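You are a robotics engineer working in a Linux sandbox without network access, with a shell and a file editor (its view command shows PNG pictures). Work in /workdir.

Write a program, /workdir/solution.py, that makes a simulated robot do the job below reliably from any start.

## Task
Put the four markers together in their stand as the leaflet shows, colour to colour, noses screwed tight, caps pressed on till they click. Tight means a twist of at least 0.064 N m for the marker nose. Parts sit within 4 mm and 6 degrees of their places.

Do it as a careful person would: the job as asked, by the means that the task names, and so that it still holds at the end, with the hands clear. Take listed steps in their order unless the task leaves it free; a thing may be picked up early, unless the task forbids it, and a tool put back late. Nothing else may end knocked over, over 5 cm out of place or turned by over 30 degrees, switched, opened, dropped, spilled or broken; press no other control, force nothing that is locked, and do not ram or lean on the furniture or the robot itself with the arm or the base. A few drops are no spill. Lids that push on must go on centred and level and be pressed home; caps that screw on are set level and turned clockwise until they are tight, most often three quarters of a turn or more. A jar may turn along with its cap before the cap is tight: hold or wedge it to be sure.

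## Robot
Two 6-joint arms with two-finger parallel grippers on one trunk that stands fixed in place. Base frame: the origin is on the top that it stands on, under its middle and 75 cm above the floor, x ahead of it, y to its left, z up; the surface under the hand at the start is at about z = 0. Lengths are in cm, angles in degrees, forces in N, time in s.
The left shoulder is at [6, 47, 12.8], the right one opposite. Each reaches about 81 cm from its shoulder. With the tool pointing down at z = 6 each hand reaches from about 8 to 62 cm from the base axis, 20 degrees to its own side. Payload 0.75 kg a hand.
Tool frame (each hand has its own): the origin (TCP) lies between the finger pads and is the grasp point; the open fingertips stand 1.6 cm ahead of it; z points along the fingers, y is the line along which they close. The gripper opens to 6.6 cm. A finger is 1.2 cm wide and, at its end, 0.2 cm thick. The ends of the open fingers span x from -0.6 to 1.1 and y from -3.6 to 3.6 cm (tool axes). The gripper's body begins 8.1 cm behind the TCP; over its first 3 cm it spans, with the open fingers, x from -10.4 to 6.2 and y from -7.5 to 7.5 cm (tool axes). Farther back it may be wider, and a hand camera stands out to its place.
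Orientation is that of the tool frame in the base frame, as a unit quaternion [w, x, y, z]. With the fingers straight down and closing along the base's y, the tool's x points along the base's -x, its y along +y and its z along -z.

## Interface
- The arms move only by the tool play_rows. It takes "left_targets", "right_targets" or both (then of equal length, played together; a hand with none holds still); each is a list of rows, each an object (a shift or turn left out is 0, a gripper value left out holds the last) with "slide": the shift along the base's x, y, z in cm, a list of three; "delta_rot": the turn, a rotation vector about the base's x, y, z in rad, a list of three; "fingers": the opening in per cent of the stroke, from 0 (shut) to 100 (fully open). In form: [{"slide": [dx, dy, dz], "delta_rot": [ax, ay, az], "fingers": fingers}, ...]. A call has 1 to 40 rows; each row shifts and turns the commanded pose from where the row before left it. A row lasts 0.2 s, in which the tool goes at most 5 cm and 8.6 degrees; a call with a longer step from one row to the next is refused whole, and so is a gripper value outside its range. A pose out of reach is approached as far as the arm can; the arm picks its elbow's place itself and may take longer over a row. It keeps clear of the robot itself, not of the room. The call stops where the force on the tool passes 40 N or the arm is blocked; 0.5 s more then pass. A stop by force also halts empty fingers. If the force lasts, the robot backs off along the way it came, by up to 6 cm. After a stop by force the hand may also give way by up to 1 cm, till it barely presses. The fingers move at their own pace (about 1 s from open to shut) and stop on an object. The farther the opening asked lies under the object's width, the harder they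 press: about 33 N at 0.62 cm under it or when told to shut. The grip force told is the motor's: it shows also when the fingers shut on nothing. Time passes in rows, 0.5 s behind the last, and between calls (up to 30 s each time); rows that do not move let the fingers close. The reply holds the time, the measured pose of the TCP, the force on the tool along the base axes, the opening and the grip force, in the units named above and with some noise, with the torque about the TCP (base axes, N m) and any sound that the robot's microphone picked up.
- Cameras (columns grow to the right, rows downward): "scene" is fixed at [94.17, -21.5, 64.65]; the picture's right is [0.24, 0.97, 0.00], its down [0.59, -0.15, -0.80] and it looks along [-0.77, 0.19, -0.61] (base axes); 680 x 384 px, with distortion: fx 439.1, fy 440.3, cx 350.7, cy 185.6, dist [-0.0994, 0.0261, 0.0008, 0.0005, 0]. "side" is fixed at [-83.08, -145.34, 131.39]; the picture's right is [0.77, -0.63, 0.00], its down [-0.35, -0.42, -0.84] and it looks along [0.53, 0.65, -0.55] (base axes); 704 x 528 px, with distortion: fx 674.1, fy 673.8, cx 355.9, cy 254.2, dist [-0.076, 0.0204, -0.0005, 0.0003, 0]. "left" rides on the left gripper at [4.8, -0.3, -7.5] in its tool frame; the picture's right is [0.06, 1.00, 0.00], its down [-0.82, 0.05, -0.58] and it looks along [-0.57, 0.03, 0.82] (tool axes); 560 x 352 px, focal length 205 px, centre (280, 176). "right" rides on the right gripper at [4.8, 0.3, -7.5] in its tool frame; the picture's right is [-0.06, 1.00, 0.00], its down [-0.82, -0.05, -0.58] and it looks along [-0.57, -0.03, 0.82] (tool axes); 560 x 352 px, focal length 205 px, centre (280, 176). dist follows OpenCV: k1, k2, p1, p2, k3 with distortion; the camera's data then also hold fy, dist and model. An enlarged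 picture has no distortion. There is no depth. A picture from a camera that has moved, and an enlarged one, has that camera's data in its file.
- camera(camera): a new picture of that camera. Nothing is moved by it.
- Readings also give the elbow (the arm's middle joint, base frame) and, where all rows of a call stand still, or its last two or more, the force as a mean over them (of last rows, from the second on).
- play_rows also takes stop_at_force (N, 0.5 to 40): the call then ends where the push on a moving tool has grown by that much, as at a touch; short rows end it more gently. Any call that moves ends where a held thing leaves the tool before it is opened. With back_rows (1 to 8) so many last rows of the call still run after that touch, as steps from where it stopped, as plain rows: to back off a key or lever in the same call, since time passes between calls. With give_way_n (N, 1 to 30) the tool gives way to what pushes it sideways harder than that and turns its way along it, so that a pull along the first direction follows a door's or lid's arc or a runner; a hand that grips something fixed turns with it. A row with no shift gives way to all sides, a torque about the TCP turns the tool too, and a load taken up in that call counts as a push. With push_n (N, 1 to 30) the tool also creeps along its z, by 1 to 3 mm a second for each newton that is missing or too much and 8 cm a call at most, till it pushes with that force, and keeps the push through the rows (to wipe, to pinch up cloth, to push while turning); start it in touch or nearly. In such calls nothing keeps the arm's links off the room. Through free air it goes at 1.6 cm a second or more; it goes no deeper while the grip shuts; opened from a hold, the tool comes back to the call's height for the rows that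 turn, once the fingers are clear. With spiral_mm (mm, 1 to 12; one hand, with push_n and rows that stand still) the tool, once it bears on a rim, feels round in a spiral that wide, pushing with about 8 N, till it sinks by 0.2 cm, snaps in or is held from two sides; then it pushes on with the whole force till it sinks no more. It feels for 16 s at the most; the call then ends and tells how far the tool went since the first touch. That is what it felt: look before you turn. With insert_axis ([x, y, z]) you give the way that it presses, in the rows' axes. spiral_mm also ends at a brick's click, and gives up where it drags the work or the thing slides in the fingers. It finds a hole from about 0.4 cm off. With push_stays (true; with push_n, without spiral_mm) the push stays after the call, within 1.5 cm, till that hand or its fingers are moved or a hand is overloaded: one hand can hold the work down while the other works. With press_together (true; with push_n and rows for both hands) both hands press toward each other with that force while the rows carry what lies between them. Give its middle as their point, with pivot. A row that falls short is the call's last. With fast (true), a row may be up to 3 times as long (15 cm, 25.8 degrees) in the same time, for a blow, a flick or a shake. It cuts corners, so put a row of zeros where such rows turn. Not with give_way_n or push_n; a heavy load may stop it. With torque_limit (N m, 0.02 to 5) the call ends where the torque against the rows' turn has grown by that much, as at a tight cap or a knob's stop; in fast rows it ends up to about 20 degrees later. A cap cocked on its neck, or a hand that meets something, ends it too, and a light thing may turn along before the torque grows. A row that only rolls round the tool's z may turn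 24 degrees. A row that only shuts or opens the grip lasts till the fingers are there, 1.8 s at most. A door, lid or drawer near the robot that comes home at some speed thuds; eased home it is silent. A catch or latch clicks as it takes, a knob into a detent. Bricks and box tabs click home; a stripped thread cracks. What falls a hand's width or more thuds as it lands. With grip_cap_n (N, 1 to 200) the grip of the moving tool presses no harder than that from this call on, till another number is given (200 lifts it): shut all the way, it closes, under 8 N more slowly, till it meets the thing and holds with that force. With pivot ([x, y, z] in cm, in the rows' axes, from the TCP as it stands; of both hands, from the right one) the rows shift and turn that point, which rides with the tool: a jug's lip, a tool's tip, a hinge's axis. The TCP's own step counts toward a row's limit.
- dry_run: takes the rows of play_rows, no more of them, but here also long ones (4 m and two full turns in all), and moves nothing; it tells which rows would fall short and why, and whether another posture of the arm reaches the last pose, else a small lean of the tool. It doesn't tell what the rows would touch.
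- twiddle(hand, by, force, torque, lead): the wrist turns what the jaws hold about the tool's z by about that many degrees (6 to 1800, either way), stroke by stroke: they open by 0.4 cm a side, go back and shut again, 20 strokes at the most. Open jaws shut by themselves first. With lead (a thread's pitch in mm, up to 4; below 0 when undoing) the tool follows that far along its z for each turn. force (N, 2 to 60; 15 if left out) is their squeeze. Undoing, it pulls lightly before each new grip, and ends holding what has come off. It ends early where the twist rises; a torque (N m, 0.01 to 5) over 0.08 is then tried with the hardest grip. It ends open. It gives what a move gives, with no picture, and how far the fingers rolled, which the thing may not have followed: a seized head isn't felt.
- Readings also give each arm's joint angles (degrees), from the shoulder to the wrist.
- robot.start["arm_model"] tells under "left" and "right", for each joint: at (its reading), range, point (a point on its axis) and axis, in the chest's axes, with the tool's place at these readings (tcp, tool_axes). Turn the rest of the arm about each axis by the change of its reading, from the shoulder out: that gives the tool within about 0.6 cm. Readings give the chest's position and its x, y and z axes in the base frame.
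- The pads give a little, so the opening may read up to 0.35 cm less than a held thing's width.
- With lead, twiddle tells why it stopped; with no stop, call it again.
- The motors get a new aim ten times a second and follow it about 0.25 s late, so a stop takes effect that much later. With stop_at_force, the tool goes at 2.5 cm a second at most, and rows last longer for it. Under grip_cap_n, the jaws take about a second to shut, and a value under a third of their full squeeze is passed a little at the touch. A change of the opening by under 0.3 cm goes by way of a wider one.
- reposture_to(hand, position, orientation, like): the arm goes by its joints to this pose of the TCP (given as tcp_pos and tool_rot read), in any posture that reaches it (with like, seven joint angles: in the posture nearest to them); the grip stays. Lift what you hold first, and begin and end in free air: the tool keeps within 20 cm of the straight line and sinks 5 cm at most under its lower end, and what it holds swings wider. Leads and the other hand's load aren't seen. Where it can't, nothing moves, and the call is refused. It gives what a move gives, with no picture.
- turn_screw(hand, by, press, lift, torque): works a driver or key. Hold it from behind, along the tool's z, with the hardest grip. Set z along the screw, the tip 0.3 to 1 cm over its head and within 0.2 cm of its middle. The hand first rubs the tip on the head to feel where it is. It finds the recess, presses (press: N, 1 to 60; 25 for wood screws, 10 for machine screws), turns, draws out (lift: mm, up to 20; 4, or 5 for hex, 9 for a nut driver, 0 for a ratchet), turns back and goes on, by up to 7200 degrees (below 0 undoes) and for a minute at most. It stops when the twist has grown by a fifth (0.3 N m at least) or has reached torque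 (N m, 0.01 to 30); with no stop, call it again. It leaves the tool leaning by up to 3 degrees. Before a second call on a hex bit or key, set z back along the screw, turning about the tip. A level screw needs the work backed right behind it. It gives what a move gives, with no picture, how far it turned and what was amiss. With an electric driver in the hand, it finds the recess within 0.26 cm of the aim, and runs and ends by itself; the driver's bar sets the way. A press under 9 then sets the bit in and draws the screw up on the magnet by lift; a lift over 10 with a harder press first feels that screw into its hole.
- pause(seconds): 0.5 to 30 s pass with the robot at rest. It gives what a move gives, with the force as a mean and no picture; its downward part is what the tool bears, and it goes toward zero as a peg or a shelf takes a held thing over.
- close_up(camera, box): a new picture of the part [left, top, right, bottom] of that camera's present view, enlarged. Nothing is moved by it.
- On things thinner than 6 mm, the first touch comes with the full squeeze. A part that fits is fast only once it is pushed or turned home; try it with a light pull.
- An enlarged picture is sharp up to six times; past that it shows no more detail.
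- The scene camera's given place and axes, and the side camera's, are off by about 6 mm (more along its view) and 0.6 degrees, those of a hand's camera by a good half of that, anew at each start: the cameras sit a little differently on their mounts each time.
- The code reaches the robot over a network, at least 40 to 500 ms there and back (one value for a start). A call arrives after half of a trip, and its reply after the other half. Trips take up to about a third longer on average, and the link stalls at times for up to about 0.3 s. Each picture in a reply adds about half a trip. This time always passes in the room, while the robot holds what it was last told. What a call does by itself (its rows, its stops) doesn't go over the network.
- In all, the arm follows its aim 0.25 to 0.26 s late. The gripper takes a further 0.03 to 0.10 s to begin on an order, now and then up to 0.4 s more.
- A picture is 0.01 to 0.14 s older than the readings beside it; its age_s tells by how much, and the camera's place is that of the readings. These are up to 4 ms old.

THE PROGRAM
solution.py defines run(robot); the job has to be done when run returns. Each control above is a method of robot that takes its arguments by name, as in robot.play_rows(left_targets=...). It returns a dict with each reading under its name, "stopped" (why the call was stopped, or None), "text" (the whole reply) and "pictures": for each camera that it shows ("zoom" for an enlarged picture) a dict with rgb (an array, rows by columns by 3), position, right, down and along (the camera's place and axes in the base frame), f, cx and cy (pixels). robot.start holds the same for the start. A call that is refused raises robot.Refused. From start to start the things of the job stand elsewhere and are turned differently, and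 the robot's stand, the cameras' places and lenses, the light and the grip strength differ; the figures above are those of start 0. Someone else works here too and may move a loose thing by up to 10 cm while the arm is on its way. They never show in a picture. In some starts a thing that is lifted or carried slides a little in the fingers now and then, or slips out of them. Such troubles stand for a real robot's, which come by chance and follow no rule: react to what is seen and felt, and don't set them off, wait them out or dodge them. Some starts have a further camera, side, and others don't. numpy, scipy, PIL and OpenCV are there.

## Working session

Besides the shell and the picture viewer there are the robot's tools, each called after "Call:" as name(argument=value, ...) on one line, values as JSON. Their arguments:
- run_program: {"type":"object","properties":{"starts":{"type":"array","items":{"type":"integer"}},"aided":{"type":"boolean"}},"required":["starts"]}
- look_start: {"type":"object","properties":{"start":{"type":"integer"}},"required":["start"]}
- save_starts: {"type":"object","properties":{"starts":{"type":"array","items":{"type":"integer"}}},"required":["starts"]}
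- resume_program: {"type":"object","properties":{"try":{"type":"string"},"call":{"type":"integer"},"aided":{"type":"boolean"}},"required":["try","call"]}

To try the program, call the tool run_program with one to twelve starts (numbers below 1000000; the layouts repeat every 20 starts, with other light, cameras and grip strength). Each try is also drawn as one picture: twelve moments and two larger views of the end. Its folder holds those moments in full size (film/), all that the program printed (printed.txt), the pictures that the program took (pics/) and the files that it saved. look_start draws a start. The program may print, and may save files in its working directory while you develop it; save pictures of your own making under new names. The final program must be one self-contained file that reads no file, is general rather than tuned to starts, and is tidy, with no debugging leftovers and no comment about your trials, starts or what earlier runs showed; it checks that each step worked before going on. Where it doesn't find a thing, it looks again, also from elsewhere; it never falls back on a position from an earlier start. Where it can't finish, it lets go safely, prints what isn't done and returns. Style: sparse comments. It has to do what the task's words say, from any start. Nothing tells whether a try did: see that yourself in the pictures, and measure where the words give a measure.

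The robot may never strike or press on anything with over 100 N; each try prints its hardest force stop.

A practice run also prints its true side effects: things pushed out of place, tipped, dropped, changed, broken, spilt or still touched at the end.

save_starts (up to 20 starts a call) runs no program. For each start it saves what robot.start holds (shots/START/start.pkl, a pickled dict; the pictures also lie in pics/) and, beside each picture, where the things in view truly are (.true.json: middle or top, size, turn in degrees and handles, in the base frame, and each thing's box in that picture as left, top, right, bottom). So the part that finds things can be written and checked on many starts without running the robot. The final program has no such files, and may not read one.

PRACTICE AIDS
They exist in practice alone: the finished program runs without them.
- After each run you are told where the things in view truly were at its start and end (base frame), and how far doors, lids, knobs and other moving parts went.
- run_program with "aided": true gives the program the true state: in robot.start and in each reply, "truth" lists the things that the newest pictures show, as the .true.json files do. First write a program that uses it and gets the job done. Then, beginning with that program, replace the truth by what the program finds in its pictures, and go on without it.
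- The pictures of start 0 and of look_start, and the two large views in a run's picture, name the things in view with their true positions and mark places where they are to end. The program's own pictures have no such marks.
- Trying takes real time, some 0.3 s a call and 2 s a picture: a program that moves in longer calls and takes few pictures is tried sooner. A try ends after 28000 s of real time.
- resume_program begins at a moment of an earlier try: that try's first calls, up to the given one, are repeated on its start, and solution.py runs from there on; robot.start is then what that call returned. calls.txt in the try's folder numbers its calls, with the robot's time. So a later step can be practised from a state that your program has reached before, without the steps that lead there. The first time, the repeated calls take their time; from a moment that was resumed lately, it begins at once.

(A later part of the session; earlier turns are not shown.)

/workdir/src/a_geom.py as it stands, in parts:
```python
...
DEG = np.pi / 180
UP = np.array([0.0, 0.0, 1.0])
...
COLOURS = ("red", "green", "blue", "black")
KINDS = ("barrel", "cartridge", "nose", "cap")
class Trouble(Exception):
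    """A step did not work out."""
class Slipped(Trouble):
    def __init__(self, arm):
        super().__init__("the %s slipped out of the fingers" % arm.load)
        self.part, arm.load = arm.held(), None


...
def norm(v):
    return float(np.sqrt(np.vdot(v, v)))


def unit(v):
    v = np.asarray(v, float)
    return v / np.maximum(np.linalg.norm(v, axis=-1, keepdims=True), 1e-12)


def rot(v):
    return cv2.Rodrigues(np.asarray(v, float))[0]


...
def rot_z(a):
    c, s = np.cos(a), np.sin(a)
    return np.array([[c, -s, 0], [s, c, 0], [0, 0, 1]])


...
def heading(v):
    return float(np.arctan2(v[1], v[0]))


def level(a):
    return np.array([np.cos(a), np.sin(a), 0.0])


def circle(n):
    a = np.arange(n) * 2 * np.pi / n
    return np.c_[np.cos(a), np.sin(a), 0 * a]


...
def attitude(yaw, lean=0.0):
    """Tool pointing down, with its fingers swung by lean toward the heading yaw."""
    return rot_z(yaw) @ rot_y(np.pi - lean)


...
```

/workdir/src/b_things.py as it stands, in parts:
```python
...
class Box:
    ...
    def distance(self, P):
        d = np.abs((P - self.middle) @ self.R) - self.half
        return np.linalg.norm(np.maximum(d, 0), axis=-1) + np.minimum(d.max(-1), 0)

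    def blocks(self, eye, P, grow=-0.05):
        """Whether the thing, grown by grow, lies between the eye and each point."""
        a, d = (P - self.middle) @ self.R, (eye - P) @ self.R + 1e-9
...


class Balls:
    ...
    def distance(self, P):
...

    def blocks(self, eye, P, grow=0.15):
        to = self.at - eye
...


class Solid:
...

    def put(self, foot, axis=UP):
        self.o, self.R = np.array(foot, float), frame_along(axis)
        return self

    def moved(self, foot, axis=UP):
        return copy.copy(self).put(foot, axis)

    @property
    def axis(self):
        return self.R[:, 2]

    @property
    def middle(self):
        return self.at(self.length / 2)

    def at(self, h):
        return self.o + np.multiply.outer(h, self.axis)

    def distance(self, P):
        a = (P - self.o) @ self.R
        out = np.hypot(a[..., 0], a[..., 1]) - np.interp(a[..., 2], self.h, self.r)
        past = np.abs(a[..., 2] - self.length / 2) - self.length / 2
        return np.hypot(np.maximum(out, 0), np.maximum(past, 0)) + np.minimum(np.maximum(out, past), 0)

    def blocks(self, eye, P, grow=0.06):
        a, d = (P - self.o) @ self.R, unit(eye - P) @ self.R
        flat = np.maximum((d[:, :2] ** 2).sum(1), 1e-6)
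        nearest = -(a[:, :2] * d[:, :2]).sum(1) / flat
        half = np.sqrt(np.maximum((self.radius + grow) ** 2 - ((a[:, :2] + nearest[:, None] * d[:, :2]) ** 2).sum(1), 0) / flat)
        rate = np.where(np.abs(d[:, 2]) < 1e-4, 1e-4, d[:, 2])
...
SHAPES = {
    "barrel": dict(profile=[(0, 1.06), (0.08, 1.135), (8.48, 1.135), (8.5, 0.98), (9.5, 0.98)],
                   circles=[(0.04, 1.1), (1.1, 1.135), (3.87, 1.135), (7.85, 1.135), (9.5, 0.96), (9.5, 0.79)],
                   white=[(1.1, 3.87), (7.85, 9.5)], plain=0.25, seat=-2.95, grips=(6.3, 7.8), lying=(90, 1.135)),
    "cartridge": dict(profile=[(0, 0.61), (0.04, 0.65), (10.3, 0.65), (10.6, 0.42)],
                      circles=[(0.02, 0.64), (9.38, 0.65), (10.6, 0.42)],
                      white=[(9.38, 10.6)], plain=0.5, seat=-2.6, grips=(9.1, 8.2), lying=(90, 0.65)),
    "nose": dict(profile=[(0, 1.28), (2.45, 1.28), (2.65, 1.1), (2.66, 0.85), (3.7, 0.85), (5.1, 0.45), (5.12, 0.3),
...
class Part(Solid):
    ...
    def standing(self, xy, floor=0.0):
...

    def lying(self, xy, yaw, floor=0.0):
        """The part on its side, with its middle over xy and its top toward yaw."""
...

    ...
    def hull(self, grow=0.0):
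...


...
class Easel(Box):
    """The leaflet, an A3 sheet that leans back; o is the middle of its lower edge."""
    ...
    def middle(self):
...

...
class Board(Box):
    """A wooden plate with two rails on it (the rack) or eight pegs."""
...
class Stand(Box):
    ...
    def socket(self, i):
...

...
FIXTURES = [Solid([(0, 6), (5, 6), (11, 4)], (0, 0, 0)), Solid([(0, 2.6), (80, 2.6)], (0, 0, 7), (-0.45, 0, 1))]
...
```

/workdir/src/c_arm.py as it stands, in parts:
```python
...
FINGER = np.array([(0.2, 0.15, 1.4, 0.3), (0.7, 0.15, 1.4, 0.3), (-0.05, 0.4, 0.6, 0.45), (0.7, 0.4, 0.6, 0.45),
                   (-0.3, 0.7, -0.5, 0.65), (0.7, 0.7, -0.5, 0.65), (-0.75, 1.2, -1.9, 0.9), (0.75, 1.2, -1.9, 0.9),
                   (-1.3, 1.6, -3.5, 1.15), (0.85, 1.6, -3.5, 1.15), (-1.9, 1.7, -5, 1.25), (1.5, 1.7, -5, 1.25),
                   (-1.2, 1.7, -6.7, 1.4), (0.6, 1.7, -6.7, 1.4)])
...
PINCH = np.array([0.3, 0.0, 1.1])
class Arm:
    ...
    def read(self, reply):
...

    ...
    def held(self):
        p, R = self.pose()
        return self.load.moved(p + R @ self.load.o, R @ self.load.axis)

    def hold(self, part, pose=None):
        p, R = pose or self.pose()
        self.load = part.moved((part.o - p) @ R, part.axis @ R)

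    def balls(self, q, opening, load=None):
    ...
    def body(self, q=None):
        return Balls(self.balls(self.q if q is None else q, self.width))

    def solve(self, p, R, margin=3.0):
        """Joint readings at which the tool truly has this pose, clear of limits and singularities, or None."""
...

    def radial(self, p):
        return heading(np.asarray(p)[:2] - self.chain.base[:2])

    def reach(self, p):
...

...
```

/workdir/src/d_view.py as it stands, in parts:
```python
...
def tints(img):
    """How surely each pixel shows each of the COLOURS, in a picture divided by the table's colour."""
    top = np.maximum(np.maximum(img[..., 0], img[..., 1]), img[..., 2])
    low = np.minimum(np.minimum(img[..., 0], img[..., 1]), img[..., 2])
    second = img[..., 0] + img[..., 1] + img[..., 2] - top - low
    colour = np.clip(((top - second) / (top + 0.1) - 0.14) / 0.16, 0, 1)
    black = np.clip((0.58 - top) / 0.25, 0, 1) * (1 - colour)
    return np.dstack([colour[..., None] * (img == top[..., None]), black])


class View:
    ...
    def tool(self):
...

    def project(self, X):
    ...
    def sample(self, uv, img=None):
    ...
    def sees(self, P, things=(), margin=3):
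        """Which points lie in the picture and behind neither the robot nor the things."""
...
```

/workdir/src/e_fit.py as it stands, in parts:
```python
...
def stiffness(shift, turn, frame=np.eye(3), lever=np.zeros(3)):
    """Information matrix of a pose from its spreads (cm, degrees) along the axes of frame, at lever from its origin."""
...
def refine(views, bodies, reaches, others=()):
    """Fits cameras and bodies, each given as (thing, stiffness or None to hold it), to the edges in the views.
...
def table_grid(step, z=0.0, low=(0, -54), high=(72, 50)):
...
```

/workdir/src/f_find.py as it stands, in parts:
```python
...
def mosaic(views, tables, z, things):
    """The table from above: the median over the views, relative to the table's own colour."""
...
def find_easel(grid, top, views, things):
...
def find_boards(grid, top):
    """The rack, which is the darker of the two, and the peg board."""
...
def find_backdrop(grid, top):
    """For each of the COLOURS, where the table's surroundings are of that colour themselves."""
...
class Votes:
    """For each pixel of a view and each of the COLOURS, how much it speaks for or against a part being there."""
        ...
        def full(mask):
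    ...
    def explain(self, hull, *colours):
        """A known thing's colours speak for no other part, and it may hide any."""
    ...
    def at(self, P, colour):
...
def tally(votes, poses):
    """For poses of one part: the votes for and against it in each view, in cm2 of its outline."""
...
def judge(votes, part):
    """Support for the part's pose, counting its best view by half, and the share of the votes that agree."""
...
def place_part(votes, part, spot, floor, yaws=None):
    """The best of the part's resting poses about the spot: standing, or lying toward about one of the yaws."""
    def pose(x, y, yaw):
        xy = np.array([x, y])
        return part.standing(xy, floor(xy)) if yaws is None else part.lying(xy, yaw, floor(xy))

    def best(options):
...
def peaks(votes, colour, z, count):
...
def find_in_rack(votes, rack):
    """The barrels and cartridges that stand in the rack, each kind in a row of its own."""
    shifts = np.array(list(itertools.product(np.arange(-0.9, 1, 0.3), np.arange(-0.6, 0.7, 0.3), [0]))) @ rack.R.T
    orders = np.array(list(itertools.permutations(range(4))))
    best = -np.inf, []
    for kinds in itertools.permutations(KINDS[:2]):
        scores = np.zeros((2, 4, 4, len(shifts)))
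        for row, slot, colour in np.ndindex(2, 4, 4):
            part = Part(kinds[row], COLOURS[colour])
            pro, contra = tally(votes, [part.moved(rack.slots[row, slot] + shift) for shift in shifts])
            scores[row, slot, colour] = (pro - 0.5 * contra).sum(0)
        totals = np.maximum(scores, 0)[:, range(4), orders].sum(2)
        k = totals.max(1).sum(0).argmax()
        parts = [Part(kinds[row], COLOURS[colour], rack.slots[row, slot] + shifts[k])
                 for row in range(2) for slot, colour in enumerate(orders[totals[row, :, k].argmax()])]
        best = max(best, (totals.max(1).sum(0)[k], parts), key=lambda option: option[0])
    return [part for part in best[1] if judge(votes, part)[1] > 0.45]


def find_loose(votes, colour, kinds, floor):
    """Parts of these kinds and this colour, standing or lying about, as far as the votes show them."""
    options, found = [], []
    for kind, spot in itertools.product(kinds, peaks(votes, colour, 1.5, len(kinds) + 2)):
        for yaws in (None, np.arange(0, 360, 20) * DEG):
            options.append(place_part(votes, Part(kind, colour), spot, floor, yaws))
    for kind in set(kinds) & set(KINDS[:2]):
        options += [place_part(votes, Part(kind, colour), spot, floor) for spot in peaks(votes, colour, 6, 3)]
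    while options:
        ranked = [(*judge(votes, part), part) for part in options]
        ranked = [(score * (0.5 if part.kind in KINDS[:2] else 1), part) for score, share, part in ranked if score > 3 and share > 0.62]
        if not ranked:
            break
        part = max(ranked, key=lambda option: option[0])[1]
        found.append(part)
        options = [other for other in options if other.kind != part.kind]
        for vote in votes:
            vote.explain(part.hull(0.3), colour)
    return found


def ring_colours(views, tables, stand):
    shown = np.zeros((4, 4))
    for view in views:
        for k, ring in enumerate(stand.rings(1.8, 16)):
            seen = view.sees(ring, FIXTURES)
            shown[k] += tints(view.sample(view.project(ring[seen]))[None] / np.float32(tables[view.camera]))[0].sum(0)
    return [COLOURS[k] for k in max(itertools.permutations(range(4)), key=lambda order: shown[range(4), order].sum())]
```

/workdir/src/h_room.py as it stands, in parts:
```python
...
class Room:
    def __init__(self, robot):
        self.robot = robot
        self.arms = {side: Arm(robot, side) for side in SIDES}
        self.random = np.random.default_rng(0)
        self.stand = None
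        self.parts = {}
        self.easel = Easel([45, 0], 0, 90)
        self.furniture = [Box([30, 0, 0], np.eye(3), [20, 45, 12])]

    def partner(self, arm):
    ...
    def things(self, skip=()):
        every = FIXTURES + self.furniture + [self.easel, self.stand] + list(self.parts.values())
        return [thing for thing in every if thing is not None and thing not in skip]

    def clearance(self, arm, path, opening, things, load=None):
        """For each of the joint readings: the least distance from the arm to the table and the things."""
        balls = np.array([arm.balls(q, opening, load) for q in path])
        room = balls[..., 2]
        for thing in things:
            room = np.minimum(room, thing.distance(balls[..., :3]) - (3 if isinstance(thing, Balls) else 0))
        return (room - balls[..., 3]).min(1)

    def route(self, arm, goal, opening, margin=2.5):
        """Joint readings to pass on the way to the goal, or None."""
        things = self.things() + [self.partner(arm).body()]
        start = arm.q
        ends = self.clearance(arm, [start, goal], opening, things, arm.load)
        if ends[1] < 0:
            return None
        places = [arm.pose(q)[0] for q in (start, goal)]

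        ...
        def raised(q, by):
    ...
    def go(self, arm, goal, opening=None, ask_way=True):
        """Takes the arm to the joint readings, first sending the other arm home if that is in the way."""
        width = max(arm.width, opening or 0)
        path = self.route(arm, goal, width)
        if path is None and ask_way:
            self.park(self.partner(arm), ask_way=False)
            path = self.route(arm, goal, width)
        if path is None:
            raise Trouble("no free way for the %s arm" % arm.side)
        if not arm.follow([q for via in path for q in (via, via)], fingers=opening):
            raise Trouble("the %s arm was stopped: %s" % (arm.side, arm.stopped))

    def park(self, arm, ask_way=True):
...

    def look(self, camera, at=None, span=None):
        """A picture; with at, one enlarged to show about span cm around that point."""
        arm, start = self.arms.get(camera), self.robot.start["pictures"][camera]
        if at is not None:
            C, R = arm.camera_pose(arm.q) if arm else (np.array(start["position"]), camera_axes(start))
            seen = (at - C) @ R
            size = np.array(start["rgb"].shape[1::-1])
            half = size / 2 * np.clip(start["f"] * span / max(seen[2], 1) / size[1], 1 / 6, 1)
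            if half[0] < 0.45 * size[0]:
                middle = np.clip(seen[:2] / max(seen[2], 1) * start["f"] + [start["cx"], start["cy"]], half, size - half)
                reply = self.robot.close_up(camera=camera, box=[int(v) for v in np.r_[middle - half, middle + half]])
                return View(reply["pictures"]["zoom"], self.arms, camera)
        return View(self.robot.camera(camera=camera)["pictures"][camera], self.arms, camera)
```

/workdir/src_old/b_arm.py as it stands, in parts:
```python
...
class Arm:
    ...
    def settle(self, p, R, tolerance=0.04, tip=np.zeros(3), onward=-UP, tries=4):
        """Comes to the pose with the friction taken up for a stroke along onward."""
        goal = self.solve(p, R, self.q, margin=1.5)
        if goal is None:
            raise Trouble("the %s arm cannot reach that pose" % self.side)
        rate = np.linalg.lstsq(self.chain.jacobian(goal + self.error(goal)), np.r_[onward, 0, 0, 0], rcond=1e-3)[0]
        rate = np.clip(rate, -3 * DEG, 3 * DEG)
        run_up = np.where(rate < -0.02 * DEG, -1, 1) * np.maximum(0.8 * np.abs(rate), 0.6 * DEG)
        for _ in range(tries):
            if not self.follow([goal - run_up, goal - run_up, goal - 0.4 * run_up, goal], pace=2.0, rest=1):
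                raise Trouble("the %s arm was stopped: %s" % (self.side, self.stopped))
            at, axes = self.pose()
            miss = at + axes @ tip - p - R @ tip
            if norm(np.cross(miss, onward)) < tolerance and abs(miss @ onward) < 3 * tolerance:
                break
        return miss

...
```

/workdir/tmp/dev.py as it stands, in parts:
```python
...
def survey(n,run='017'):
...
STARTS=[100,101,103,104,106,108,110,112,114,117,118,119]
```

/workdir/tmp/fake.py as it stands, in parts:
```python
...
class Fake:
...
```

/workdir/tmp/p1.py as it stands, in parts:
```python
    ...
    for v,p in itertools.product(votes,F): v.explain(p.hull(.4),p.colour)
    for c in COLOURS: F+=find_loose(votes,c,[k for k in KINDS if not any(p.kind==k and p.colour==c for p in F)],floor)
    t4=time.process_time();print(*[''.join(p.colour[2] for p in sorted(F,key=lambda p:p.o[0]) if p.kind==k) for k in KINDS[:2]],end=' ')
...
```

View /workdir/tmp/m.png

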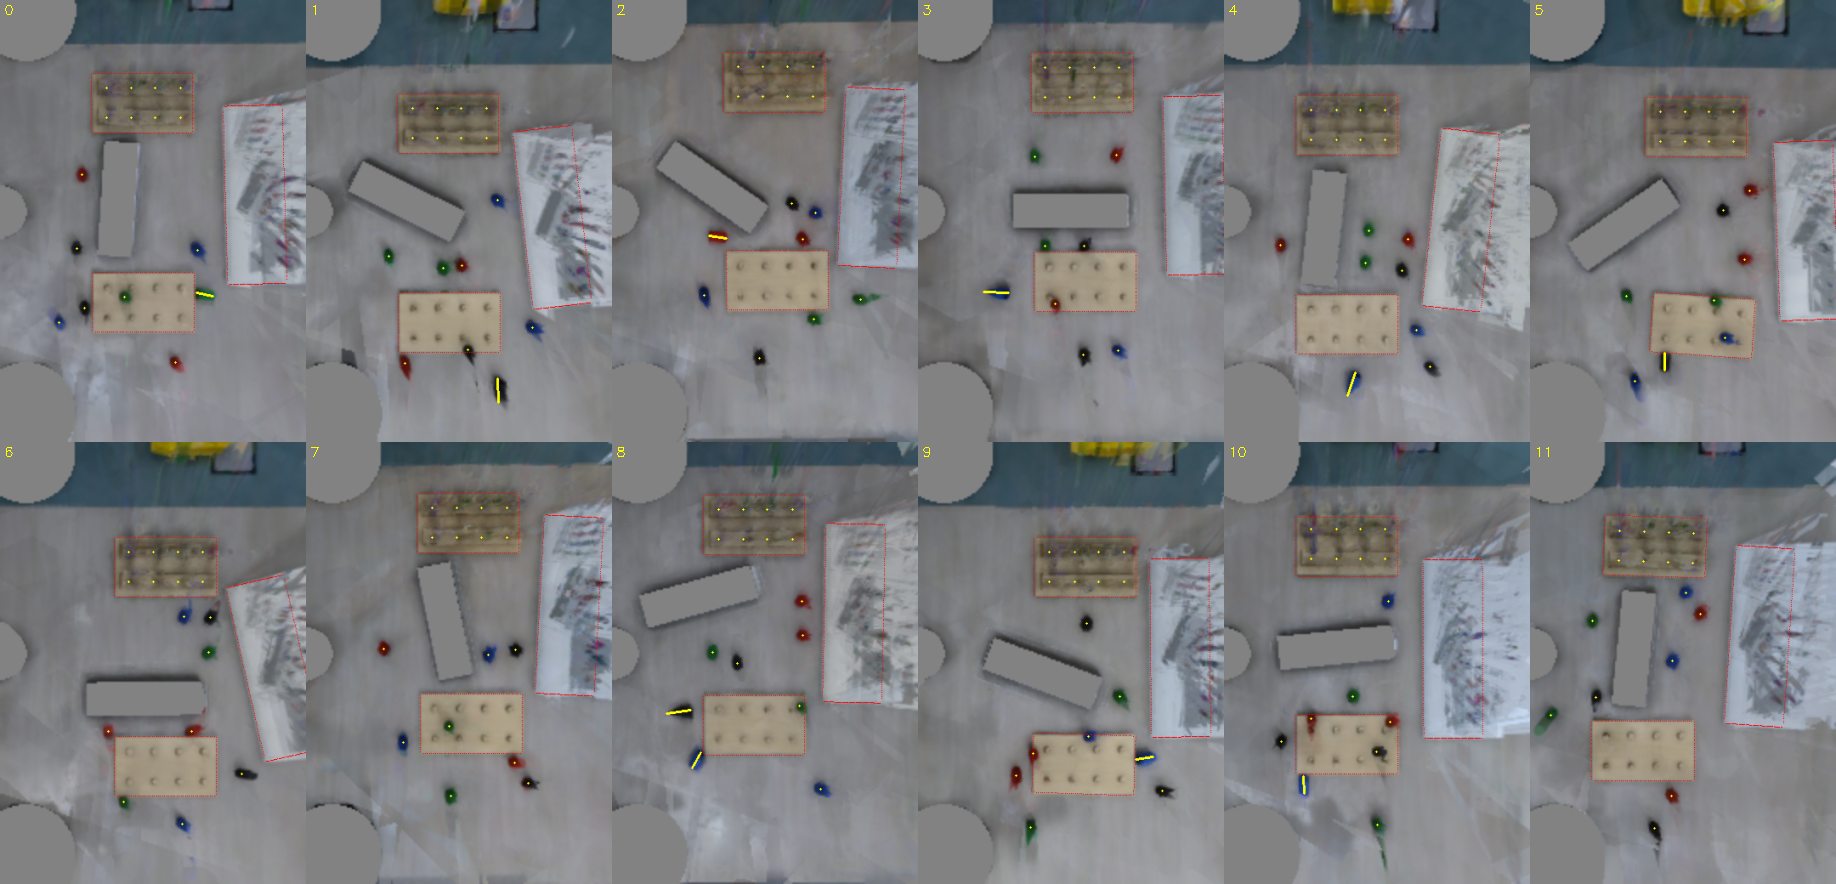

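```bash
cd /workdir
python3 - <<'E'
s=open('src/d_view.py').read()
s=s.replace('''    colour = np.clip(((top - second) / (top + 0.1) - 0.14) / 0.16, 0, 1)
    black = np.clip((0.58 - top) / 0.25, 0, 1) * (1 - colour)
    return np.dstack([colour[..., None] * (img == top[..., None]), black])
''','''    lead = ((top - second) / (top + 0.1))[..., None] * (img == top[..., None])
    colours = np.clip((lead - np.float32([0.14, 0.07, 0.13])) / 0.16, 0, 1)
    return np.dstack([colours, np.clip((0.58 - top) / 0.25, 0, 1) * (1 - np.minimum(colours.sum(-1), 1))])
''')
s+='''
    def carried(self, load):
        """Where a part stands that has this pose in the frame of the camera's own tool."""
        return load.within(*self.tool)
'''
s=s.replace('''
    def carried(self, load):
        """Where a part stands that has this pose in the frame of the camera's own tool."""
        return load.within(*self.tool)
''','')
open('src/d_view.py','w').write(s)

s=open('src/b_things.py').read()
s=s.replace('''    @property
    def axis(self):''','''    def raised(self, by):
        return self.moved(self.o + UP * by, self.axis)

    def out_of(self, p, R):
        """The solid in base axes, if it is given in the frame at p with axes R."""
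        return self.moved(p + R @ self.o, R @ self.axis)

    def into(self, p, R):
        return self.moved((self.o - p) @ R, self.axis @ R)

    @property
    def axis(self):''')
s=s.replace('''    @property
    def upright(self):
        return self.axis[2] > 0.9
''','''    @property
    def key(self):
        return self.kind, self.colour

    @property
    def tall(self):
        return self.kind in KINDS[:2]

    @property
    def upright(self):
        return self.axis[2] > 0.9

    def reversed(self):
        return self.moved(self.at(self.length), -self.axis)
''')
s=s.replace("grips=(6.3, 7.8)","grips=(6.6, 7.6)").replace("grips=(9.1, 8.2)","grips=(8.9, 8.0)")
open('src/b_things.py','w').write(s)

s=open('src/c_arm.py').read()
s=s.replace('''        p, R = self.pose()
        return self.load.moved(p + R @ self.load.o, R @ self.load.axis)

    def hold(self, part, pose=None):
        p, R = pose or self.pose()
        self.load = part.moved((part.o - p) @ R, part.axis @ R)
''','''        return self.load.out_of(*self.pose())
''')
s=s.replace('''        return Balls(self.balls(self.q if q is None else q, self.width))
''','''        """The arm with a margin around it, as an obstacle to the other one."""
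        return Balls(self.balls(self.q if q is None else q, self.width, self.load) + [0, 0, 0, 2.5])
''')
s=s.replace('''    def radial(self, p):''','''    def strain(self, q):
        """Cost of a posture: stretched out, twisted, or near a limit or a singularity."""
        bend, twist, wrist, roll = (q[2] - self.chain.crank) / DEG, q[3] / DEG, q[4] / DEG, q[5] / DEG
        return float(np.sum(np.maximum([(40 - bend) / 15, abs(twist) / 60, (38 - wrist) / 12, (wrist - 110) / 10,
                                        (abs(roll) - 135) / 30], 0) ** 2))

    def radial(self, p):''')
open('src/c_arm.py','w').write(s)

s=open('src/a_geom.py').read()
s=s.replace('''        self.part, arm.load = arm.held(), None
''','''        arm.load = None
''')
open('src/a_geom.py','w').write(s)

s=open('src/f_find.py').read()
s=s.replace('''        return part.standing(xy, floor(xy)) if yaws is None else part.lying(xy, yaw, floor(xy))
''','''        return part.standing(xy, floor) if yaws is None else part.lying(xy, yaw, floor)
''')
s=s.replace('''def find_loose(votes, colour, kinds, floor):''','''def floors(boards, spot):
    """The heights of what a part near the spot may rest on."""
    out = min([board.distance(spot * [1, 1, 0]) for board in boards], default=9)
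    return [0.0] * int(out > -0.7) + [Board.TOP] * int(out < 0.7)


def find_loose(votes, colour, kinds, boards):''')
s=s.replace('''        for yaws in (None, np.arange(0, 360, 20) * DEG):
''','''        for floor, yaws in itertools.product(floors(boards, spot), (None, np.arange(0, 360, 20) * DEG)):
''')
s=s.replace('''    for kind in set(kinds) & set(KINDS[:2]):
        options += [place_part(votes, Part(kind, colour), spot, floor) for spot in peaks(votes, colour, 6, 3)]
''','''    for part in (Part(kind, colour) for kind in kinds):
        for spot in peaks(votes, colour, 6, 3) if part.tall else []:
            options += [place_part(votes, part, spot, floor) for floor in floors(boards, spot)]
''')
s=s.replace("(0.5 if part.kind in KINDS[:2] else 1)","(0.5 if part.tall else 1)")
s=s.replace('''def ring_colours''','''def match_held(votes, part, p, R):
    """The held part where the votes put it: it may have slid in the fingers or swung about the pinch."""
    pinch, ahead = p + R @ PINCH, np.cross(R[:, 1], part.axis)

    def pose(down, forth, swing):
        turn = rot(R[:, 1] * swing / part.length)
        return part.moved(pinch + turn @ (part.o - pinch + down * part.axis + forth * ahead), turn @ part.axis)

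    x = np.zeros(3)
    for step in (0.5, 0.5, 0.5, 0.25, 0.25, 0.12):
        options = x + np.array(list(itertools.product((0, -step, step), (0, -step / 2, step / 2), (0, -step, step))))
        pro, contra = tally(votes, [pose(*option) for option in options])
        x = options[((pro - contra).sum(0) - np.abs(options) @ [0.4, 0.6, 0.4]).argmax()]
    return pose(*x)


def hollowness(view, cap, things):
    """How much darker the cap's foot end is than its side, and how well the view shows that end."""
    disc = cap.o + np.vstack([r * circle(12) for r in (0.25, 0.5, 0.7)]) @ cap.R.T
    toward = unit(view.C - cap.middle)
    around = circle(24) @ cap.R.T
    side = (cap.at(np.array([1.0, 2.0, 3.0]))[:, None] + cap.radius * around[around @ toward > 0.1]).reshape(-1, 3)
    facing = -toward @ cap.axis
    if facing < 0.3 or len(side) == 0 or view.sees(np.vstack([disc, side]), things).mean() < 0.9:
        return 0.0, 0.0
    end, wall = (np.median(view.sample(view.project(P)).max(-1)) for P in (disc, side))
    return float(np.log((wall + 3) / (end + 3))), float(facing)


def ring_colours''')
open('src/f_find.py','w').write(s)

s=open('tmp/p1.py').read()
s=s.replace("in F)],floor)","in F)],B)")
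open('tmp/p1.py','w').write(s)

s=open('src/h_room.py').read()
s=s.replace('''        self.parts = {}
''','''        self.parts = {}                         # by kind and colour: every part that is not in a hand
''')
s=s.replace('''        self.furniture = [Box([30, 0, 0], np.eye(3), [20, 45, 12])]
''','''        self.boards = []
        self.keep_out = []                      # space to stay clear of, beyond the known things
''')
s=s.replace('''        every = FIXTURES + self.furniture + [self.easel, self.stand] + list(self.parts.values())
''','''        every = FIXTURES + self.keep_out + [self.easel, self.stand] + list(self.parts.values())
        every += [thing for board in self.boards for thing in [board] + board.fittings]
''')
a=s.index('    def clearance(');b=s.index('    def route(')
s=s[:a]+'''    @staticmethod
    def gaps(arm, path, opening, things, load=None):
        """For each of the joint readings and each ball of the arm: its distance to the table and the things."""
        balls = np.array([arm.balls(q, opening, load) for q in path])
        room = balls[..., 2]
        for thing in things:
            room = np.minimum(room, thing.distance(balls[..., :3]))
        return room - balls[..., 3]

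    def clearance(self, *where):
        return self.gaps(*where).min(1)

'''+s[b:]
s=s.replace('''        width = max(arm.width, opening or 0)
''','''        if goal is None:
            raise Trouble("the %s arm cannot reach that pose" % arm.side)
        width = max(arm.width, opening or 0)
''')
s=s.replace('''    def look(self''','''    def make_room(self, arm, path):
        """Sends the other arm home if it is near these joint readings."""
        other = self.partner(arm)
        balls = np.vstack([arm.balls(q, arm.width) for q in path])
        if (other.body().distance(balls[:, :3]) - balls[:, 3]).min() < 1:
            self.park(other)

    def look(self''')
open('src/h_room.py','w').write(s)
E
cat > src/i_plan.py <<'E'


# ---------------------------------------------------------------- choosing grips, viewpoints and spare places

LEANS = np.array([0, 15, 28, 40, 52, -25, 66, -48, 90, 110, 128]) * DEG
HOVER = 1.4                                     # over the mouth, for the last look before going in


def gripped(part, h, lean, pinch=PINCH):
    """The part in the tool frame, pinched at the height h with the tool leaning from its axis."""
    axis = attitude(0, lean)[2]
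    return part.moved(pinch - h * axis, axis)


def grip_height(load):
    return (PINCH - load.o) @ load.axis


def opening_for(part):
    return 2 * part.radius + 1.5


def standoff(load):
    """How far back along its axis the tool is well clear of the part."""
    return 3.8 - load.hull()[:, 2].min()


def tool_pose(load, target, spin):
    """The tool's pose that has its load at the target, turned by spin about the target's axis."""
    y = unit(np.array([0, 1, 0]) - load.axis[1] * load.axis)
    e = level(0) if target.upright else -UP
    e = unit(e - (e @ target.axis) * target.axis)
    R = np.array([e, np.cross(target.axis, e), target.axis]).T @ rot_z(spin) @ np.array([np.cross(y, load.axis), y, load.axis])
    return target.o - R @ load.o, R


def crowding(gaps):
    """Cost of each pose from the gaps around the arm's balls; infinite where they are too small."""
    finger = np.arange(gaps.shape[-1]) < 2 * len(FINGER)
    cost = (np.maximum(1 - gaps / np.where(finger, 1.5, 3.0), 0) ** 2 * np.where(finger, 1.0, 2.0)).sum(-1)
    return np.where((gaps > np.where(finger, 0.0, 0.6)).all(-1), cost, np.inf)


class Planner(Room):
    def __init__(self, robot):
        super().__init__(robot)
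        self.fitted = set()                     # the parts that are in the stand

    def column(self, colour):
        return [self.parts[kind, colour] for kind in KINDS if (kind, colour) in self.fitted]

    def on_axis(self, colour, z):
        """The point at that height on the axis of a marker, or of its socket."""
        column = self.column(colour)
        if not column:
            return np.r_[self.stand.socket(self.stand.colours.index(colour))[:2], z]
        guide = column[2] if len(column) > 2 and z > column[2].o[2] else column[0]
        return guide.at((z - guide.o[2]) / guide.axis[2])

    def seat(self, part):
        return part.moved(self.on_axis(part.colour, Stand.TOP + part.shape["seat"]))

    def mouth(self, part):
        """The part upright, with its foot level with the top of what it goes into or onto."""
        below = KINDS[KINDS.index(part.kind) - 1]
        z = Stand.TOP if part.kind == "barrel" else Stand.TOP + SHAPES[below]["seat"] + SHAPES[below]["profile"][-1][0]
        foot = self.on_axis(part.colour, min(z, self.seat(part).o[2] + 1) if part.kind in KINDS[2:] else z)
        return part.moved([foot[0], foot[1], z])

    def release(self, load):
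        """Where the load is let go: the fingers cannot follow a cartridge into its barrel."""
        if load.kind != "cartridge":
            return self.seat(load)
        return self.mouth(load).raised(1.3 + 0.5 * abs(load.axis[0]) - grip_height(load))

    def first_hover(self, load):
        """A height over the mouth at which the load clears the other markers."""
        return 7.7 if load.kind == "barrel" and self.fitted else 3.0

    def best_spin(self, arm, load, target, rise, skip=()):
        """Cost and spin of the best way to have the load at the target, with room to back off and to lift; or None."""
        back, options = standoff(load), []
        for spin in np.arange(0, 360, 15) * DEG if arm.reach(target.o) < 85 else []:
            p, R = tool_pose(load, target, spin)
            if R[2, 2] > -0.3 or abs(R[2, 1]) > 0.3:
                continue
            path = []
            for away in (UP * rise, 0, -back * R[:, 2]):
                q = arm.solve(p + away, R)
                if q is None or path and np.abs(q - path[-1]).max() > 45 * DEG:
                    break
                path.append(q)
            else:
                options.append((max(map(arm.strain, path)) + 8 * R[2, 1] ** 2, spin, path))
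        if not options:
            return None
        gaps = self.gaps(arm, [q for option in options for q in option[2]], opening_for(load), self.things(skip))
        costs = crowding(gaps).reshape(-1, 3).max(1) + [option[0] for option in options]
        return (costs.min(), options[costs.argmin()][1]) if np.isfinite(costs.min()) else None

    def way_in(self, arm, load, skip=()):
        release = self.release(load)
        return self.best_spin(arm, load, release, self.mouth(load).o[2] + self.first_hover(load) - release.o[2], skip)

    def grips(self, part, skip=()):
        """The ways to take hold of a part, as cost, arm, load and spin, the cheapest first."""
        found = []
        for arm, lean, (k, h) in itertools.product(self.arms.values(), LEANS, enumerate(part.shape["grips"])):
            load = gripped(part, h, lean)
            way = self.best_spin(arm, load, part, 3.5, [part, *skip])
            if way:
                found.append((way[0] + 0.4 * k + min(abs(lean) / (32 * DEG), 2.2) ** 2, arm, load, way[1]))
        return sorted(found, key=lambda grip: grip[0])

    def direct(self, grips, skip=()):
        """The best of the grips with which the part can go straight into the stand, or None."""
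        best = None
        for cost, arm, load, spin in grips:
            if best and cost > best[0]:
                break
            way = self.way_in(arm, load, skip)
            if way and (best is None or cost + way[0] < best[0]):
                best = cost + way[0], arm, load, spin
        return best

    def spare_places(self, part, skip):
        """Poses in which the part could rest on the free table, the roomiest first."""
        spots = table_grid(2.0, 0.5, (12, -38), (48, 34)).reshape(-1, 3)
        room = np.min([thing.distance(spots) for thing in self.things(skip)], 0)
        cost = np.maximum(8 - room, 0) + 0.12 * np.linalg.norm(spots[:, :2] - [24, 0], axis=1)
        chosen = []
        for k in np.argsort(cost):
            if len(chosen) < 10 and room[k] > 3.5 and all(norm(spots[k] - spots[i]) > 7 for i in chosen):
                chosen.append(k)
        if part.kind != "cartridge":
            yield from (part.standing(spots[k]) for k in chosen)
        for k, yaw in itertools.product(chosen[:5], np.arange(0, 360, 45) * DEG):
            if room[k] > part.length / 2 + 2:
                yield part.lying(spots[k], yaw)

    def detour(self, part, grips, limit=np.inf):
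        """A grip and a spare place from which the part can then go into the stand: cost, grip, place and spin there."""
        best, tried = None, 0
        for rest in self.spare_places(part, [part]):
            ways = [(grip, self.best_spin(grip[1], grip[2], rest, 3.5, [part])) for grip in grips[:8]]
            ways = [(grip[0] + way[0], grip, way[1]) for grip, way in ways if way]
            onward = ways and self.direct(self.grips(rest, [part]), [part])
            if onward:
                cost, grip, spin = min(ways, key=lambda way: way[0])
                cost = max(cost, onward[0])
                if cost < limit:
                    best, limit = (cost, grip, rest, spin), cost
                tried += 1
                if tried == 4:
                    break
        return best

    def viewpoint(self, eyes, at, shown, bias, busy=(), skip=(), near=22):
        """An arm and its joint readings for a side view of the points shown; bias gives the cost of each heading."""
        options = []
        for eye, yaw, far, rise, off in itertools.product(eyes, np.arange(0, 360, 15) * DEG, (1, 1.4, 1.9),
                                                          (22 * DEG, 38 * DEG), (14 * DEG, 32 * DEG)):
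            R = attitude(yaw, np.pi / 2 - rise - off)
            C = at - near * far * (level(yaw) * np.cos(rise) - UP * np.sin(rise))
            q = eye.solve(C - R @ eye.eye, R) if bias(yaw) < 9 else None
            if q is not None:
                options.append((bias(yaw) + 2 * far + rise + off + 0.5 * eye.strain(q) + 0.3 * np.abs(q - eye.q).max(), eye, q, C))
        best = np.inf, None, None
        for cost, eye, q, C in sorted(options, key=lambda option: option[0]):
            if cost > best[0]:
                break
            other = self.partner(eye)
            screens = [Balls(other.balls(q, other.width)[2 * len(FINGER):]) for q in busy] + self.things(skip)
            cost += 12 * np.any([thing.blocks(C, shown) for thing in screens], 0).mean()
            if cost < best[0] and self.clearance(eye, [q], 6.6, self.things() + [other.body(q) for q in busy])[0] > 2:
                best = cost, eye, q
        return best[1:]

    def strokes(self, nose):
        """The best arm and grip for screwing the nose, with the spins from which and to which a stroke turns."""
        best = np.inf, None
        for arm, lean in itertools.product(self.arms.values(), np.array([0, 12, 24, 36]) * DEG):
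            load = gripped(nose, nose.shape["grips"][0], lean, PINCH - [0.15, 0, 0])
            most = 150 if lean == 0 else 80
            spins = arm.radial(nose.o) + np.arange(most, -most - 1, -10) * DEG
            path = [arm.solve(*tool_pose(load, nose.raised(0.8), spin)) for spin in spins]
            costs = np.full(len(path), np.inf)
            for k, q in enumerate(path):
                if q is not None and (k == 0 or path[k - 1] is None or np.abs(q - path[k - 1]).max() < 25 * DEG):
                    low = arm.solve(*tool_pose(load, self.seat(nose), spins[k]))
                    gaps = self.gaps(arm, [q if low is None else low], 3.6, self.things(self.column(nose.colour)))
                    costs[k] = crowding(gaps)[0] + arm.strain(q * [1, 1, 1, 1, 1, 0])
            for a, b in itertools.combinations(range(len(path)), 2):
                cost = costs[a:b + 1].max() + 36 / (b - a) + lean / (15 * DEG)
                p, R = tool_pose(load, nose.raised(0.8), (spins[a] + spins[b]) / 2) if cost < best[0] else (None, None)
                if p is not None and b - a > 3 and arm.solve(p - standoff(load) * R[:, 2], R) is not None:
                    best = cost, (arm, load, spins[a], spins[b])
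        if best[1] is None:
            raise Trouble("no hand can turn the %s" % nose)
        return best[1]
E
cat > tmp/world.py <<'E'
from fake import *
NAME={'marker barrel':'barrel','ink cartridge':'cartridge','marker nose':'nose','nib cap':'cap'}
def world(n):
    """perceived state of a surveyed start (cached)"""
    f=f'/workdir/tmp/world_{n}.pkl'
    if not os.path.exists(f):
        j,V=survey(n);st=j.stand
        for v in V[:2]: refine([(v,stiffness(.8,.8))],[(st,None)],(6,4,3,2,2),FIXTURES)
        V=V[:1]+V[2:];G=table_grid(2,0,(10,-38),(44,14)).reshape(-1,3)
        tables={cam:np.median(np.vstack([v.sample(v.project(G[v.sees(G,FIXTURES+[st])])) for v in V if v.camera==cam]),0) for cam in('scene','left','right')}
        grid,top=mosaic(V,tables,.8,FIXTURES+[st]);ea=find_easel(grid,top,V,FIXTURES+[st]);B=find_boards(grid,top);bd=find_backdrop(grid,top)
        st.colours=ring_colours(V,tables,st);votes=[Votes(v,tables[v.camera],FIXTURES+[st,ea],bd) for v in V]
        F=find_in_rack(votes,B[0]);print([round(judge(votes,p)[1],2) for p in F])
        for v,p in itertools.product(votes,F): v.explain(p.hull(.4),p.colour)
        for c in COLOURS: F+=find_loose(votes,c,[k for k in KINDS if not any(p.key==(k,c) for p in F)],B)
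        pickle.dump(dict(stand=(st.o,heading(st.R[:,0]),st.colours),easel=(ea.o,heading(ea.R[:,0])),boards=[(b.middle,heading(b.R[:,0]),b.rails) for b in B],parts=[(p.kind,p.colour,p.o,p.axis) for p in F]),open(f,'wb'))
    return pickle.load(open(f,'rb'))
def fill(j,w):
    j.stand=Stand(*w['stand'][:2]);j.stand.colours=w['stand'][2];j.easel=Easel(*w['easel']);j.boards=[Board(*b) for b in w['boards']]
    j.parts={p[:2]:Part(*p) for p in w['parts']}
    for k,p in j.parts.items():
        if p.kind=='cap' and not p.upright and j.boards[1].distance(p.o)>j.boards[1].distance(p.at(4)): j.parts[k]=p.reversed()
    return j
E
cat > tmp/q1.py <<'E'
from world import *
for n in [int(a) for a in sys.argv[1:]] or STARTS:
    j=fill(Planner(Fake(n%20)),world(n));t0=time.process_time();out=[]
    for kind in KINDS:
        txt=''
        for c in sorted(COLOURS,key=lambda c:-j.arms['left'].reach(j.on_axis(c,0))):
            p=j.parts[kind,c];G=j.grips(p);d=j.direct(G,[p])
            lean=lambda l:np.arctan2(-l.axis[0],-l.axis[2])/DEG
            txt+=' | %s%s '%(c[:3],'' if p.upright else '_')+('%s%.0f c%.1f'%(d[1].side[0],lean(d[2]),d[0]) if d else 'none g%d'%len(G))
            if not d or d[0]>9:
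                e=G and j.detour(p,G);txt+=' via '+('%s%.0f %s%s c%.1f'%(e[1][1].side[0],lean(e[1][2]),e[2].middle[:2].round(),'' if e[2].upright else '_',e[0]) if e else 'NONE')
            j.parts[kind,c]=j.seat(p);j.fitted.add((kind,c))
            if kind=='nose':
                a,l,s0,s1=j.strokes(j.parts[kind,c]);txt+=' S%s%.0f/%.0f'%(a.side[0],lean(l),(s0-s1)/DEG)
        out.append(txt)
    print(n,'cpu %.0f'%(time.process_time()-t0),*out,sep='\n  ',flush=True)
E
cd tmp && (timeout 560 python3 q1.py 100 101 103 104 106 108 > q1a.txt 2>&1 & timeout 560 python3 q1.py 110 112 114 117 118 119 > q1b.txt 2>&1; wait; cat q1a.txt q1b.txt)
```

```text
[np.float64(0.79), np.float64(0.62), np.float64(0.77), np.float64(0.82), np.float64(0.79), np.float64(0.75), np.float64(0.74), np.float64(0.84)]
100
  cpu 28
   | gre l15 c0.2 | blu l15 c0.2 | red l0 c0.0 | bla l0 c0.0
   | gre l-25 c1.3 | blu l15 c0.8 | red l0 c0.7 | bla l0 c0.7
   | gre r0 c0.7 Sr0/300 | blu r0 c0.8 Sl0/300 | red l0 c0.7 Sl0/300 | bla r28 c2.8 Sl0/300
   | gre_ r66 c9.1 via r110 [14.  0.]_ c9.0 | blu r15 c0.4 | red r-25 c0.8 | bla l15 c0.3
[np.float64(0.75), np.float64(0.75), np.float64(0.81), np.float64(0.83), np.float64(0.83), np.float64(0.85), np.float64(0.81), np.float64(0.81)]
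101
  cpu 24
   | gre l15 c0.2 | blu l0 c0.0 | red l0 c0.0 | bla l0 c0.0
   | gre l-25 c1.0 | blu l15 c0.8 | red l0 c0.7 | bla l0 c0.7
   | gre r15 c1.0 Sr0/300 | blu r15 c1.0 Sl0/300 | red r15 c1.0 Sl0/300 | bla_ r-48 c7.8 Sl0/300
   | gre r15 c0.3 | blu l15 c0.3 | red r15 c0.3 | bla r15 c0.4
[np.float64(0.78), np.float64(0.76), np.float64(0.74), np.float64(0.76), np.float64(0.84), np.float64(0.79), np.float64(0.83), np.float64(0.84)]
103
  cpu 20
   | bla l0 c0.1 | red l0 c0.0 | blu l0 c0.0 | gre l0 c0.0
   | bla l15 c0.8 | red l0 c0.7 | blu l0 c0.7 | gre l0 c0.7
   | bla r15 c1.0 Sr0/300 | red r15 c1.0 Sl0/300 | blu r15 c1.0 Sl0/300 | gre r-25 c1.3 Sl0/300
   | bla r15 c0.3 | red_ l-48 c5.6 | blu l28 c0.9 | gre r28 c1.0
[np.float64(0.74), np.float64(0.7), np.float64(0.63), np.float64(0.66), np.float64(0.85), np.float64(0.66), np.float64(0.65), np.float64(0.77)]
104
  cpu 18
   | gre l-25 c1.0 | blu l15 c0.3 | red l15 c0.2 | bla l0 c0.0
   | gre l28 c1.6 | blu l-25 c1.0 | red l15 c0.8 | bla l15 c0.8
   | gre r28 c2.6 Sl24/100 | blu_ r-48 c7.0 Sl12/120 | red l15 c1.0 Sl0/300 | bla r0 c0.8 Sl0/300
   | gre l28 c1.1 | blu r-25 c0.8 | red r15 c0.4 | bla r-25 c1.0
[np.float64(0.78), np.float64(0.6), np.float64(0.75), np.float64(0.86), np.float64(0.75), np.float64(0.77), np.float64(0.75), np.float64(0.82)]
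106
  cpu 26
   | gre l28 c0.9 | blu l15 c0.4 | red l0 c0.0 | bla l0 c0.0
   | gre l40 c2.1 | blu l-25 c1.0 | red l15 c0.8 | bla l0 c0.7
   | gre r0 c0.7 Sr0/300 | blu_ r-48 c7.4 Sr0/300 | red r0 c0.7 Sl0/300 | bla r15 c1.0 Sl0/300
   | gre r0 c0.1 | blu r0 c0.1 | red r0 c0.1 | bla r15 c0.7
[np.float64(0.75), np.float64(0.76), np.float64(0.74), np.float64(0.83), np.float64(0.84), np.float64(0.79), np.float64(0.71), np.float64(0.77)]
108
  cpu 20
   | bla l15 c0.2 | red l15 c0.2 | blu l0 c0.0 | gre l0 c0.0
   | bla l-25 c1.0 | red l15 c0.8 | blu l15 c0.8 | gre l15 c0.8
   | bla l15 c1.0 Sr0/300 | red l15 c1.3 Sr0/300 | blu r0 c0.7 Sl0/300 | gre r15 c1.0 Sl0/300
   | bla_ r-48 c6.0 | red r15 c0.3 | blu r0 c0.1 | gre r15 c0.4
[np.float64(0.69), np.float64(0.75), np.float64(0.74), np.float64(0.82), np.float64(0.8), np.float64(0.78), np.float64(0.65), np.float64(0.71)]
110
  cpu 23
   | gre l40 c2.5 | blu l40 c2.0 | red l28 c1.0 | bla l-25 c0.9
   | gre l-48 c3.7 | blu l40 c2.1 | red l40 c2.4 | bla l28 c1.3
   | gre r28 c2.1 Sr0/300 | blu r28 c1.9 Sr0/300 | red r0 c1.6 Sr0/300 | bla l-25 c1.3 Sr0/300
   | gre r15 c0.4 | blu r0 c0.1 | red r0 c0.7 | bla r0 c0.1
[np.float64(0.73), np.float64(0.78), np.float64(0.8), np.float64(0.84), np.float64(0.82), np.float64(0.75), np.float64(0.79), np.float64(0.83)]
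112
  cpu 26
   | bla l15 c0.2 | red l0 c0.0 | blu l0 c0.0 | gre l0 c0.0
   | bla l-25 c1.0 | red l15 c0.8 | blu l0 c0.7 | gre l0 c0.7
   | bla l-25 c1.3 Sr0/300 | red l0 c0.7 Sl0/300 | blu l-25 c1.5 Sl0/300 | gre r52 c5.9 Sl0/300
   | bla r15 c0.3 | red r-25 c0.9 | blu l40 c2.2 | gre l40 c3.1
[np.float64(0.78), np.float64(0.72), np.float64(0.75), np.float64(0.76), np.float64(0.84), np.float64(0.82), np.float64(0.73), np.float64(0.82)]
114
  cpu 24
   | bla l0 c0.0 | red l0 c0.0 | gre l0 c0.0 | blu l0 c0.0
   | bla l0 c0.7 | red l0 c0.7 | gre l0 c0.7 | blu l0 c0.7
   | bla_ r-48 c6.6 Sl0/300 | red l0 c0.7 Sl0/300 | gre l0 c0.7 Sl0/300 | blu r-25 c1.4 Sl0/300
   | bla l0 c0.1 | red l15 c0.3 | gre r-25 c0.9 | blu_ none g1 via r90 [24.  0.]_ c10.2
[np.float64(0.76), np.float64(0.8), np.float64(0.76), np.float64(0.81), np.float64(0.84), np.float64(0.8), np.float64(0.73), np.float64(0.73)]
117
  cpu 22
   | bla l28 c1.1 | red l-25 c0.9 | blu l15 c0.2 | gre l0 c0.0
   | bla l40 c2.1 | red l28 c1.2 | blu l15 c0.9 | gre l15 c0.8
   | bla r28 c1.6 Sr0/300 | red r0 c0.7 Sr0/300 | blu r0 c0.5 Sr0/300 | gre r0 c0.8 Sl0/300
   | bla r0 c0.2 | red r0 c0.1 | blu_ none g3 via r110 [18. 12.]_ c8.6 | gre r0 c0.1
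[np.float64(0.75), np.float64(0.77), np.float64(0.74), np.float64(0.82), np.float64(0.86), np.float64(0.71), np.float64(0.72), np.float64(0.84)]
118
  cpu 19
   | bla l15 c0.2 | red l0 c0.1 | blu l0 c0.0 | gre l0 c0.0
   | bla l15 c0.8 | red l15 c0.8 | blu l15 c0.8 | gre l0 c0.7
   | bla r15 c1.1 Sl12/160 | red r15 c1.0 Sl0/300 | blu l0 c0.7 Sl0/300 | gre r0 c0.7 Sl0/300
   | bla r-25 c0.9 | red r15 c0.4 | blu_ r52 c8.2 | gre r0 c0.1
[np.float64(0.78), np.float64(0.73), np.float64(0.8), np.float64(0.87), np.float64(0.82), np.float64(0.8), np.float64(0.73), np.float64(0.88)]
119
  cpu 26
   | gre l15 c0.3 | blu l15 c0.2 | red l0 c0.0 | bla l0 c0.0
   | gre l28 c1.3 | blu l15 c0.8 | red l0 c0.7 | bla l0 c0.7
   | gre r0 c0.8 Sr0/300 | blu r0 c0.7 Sl0/300 | red r15 c1.0 Sl0/300 | bla r28 c2.0 Sl0/300
   | gre r0 c0.1 | blu l15 c0.4 | red l0 c0.1 | bla l15 c0.5
```

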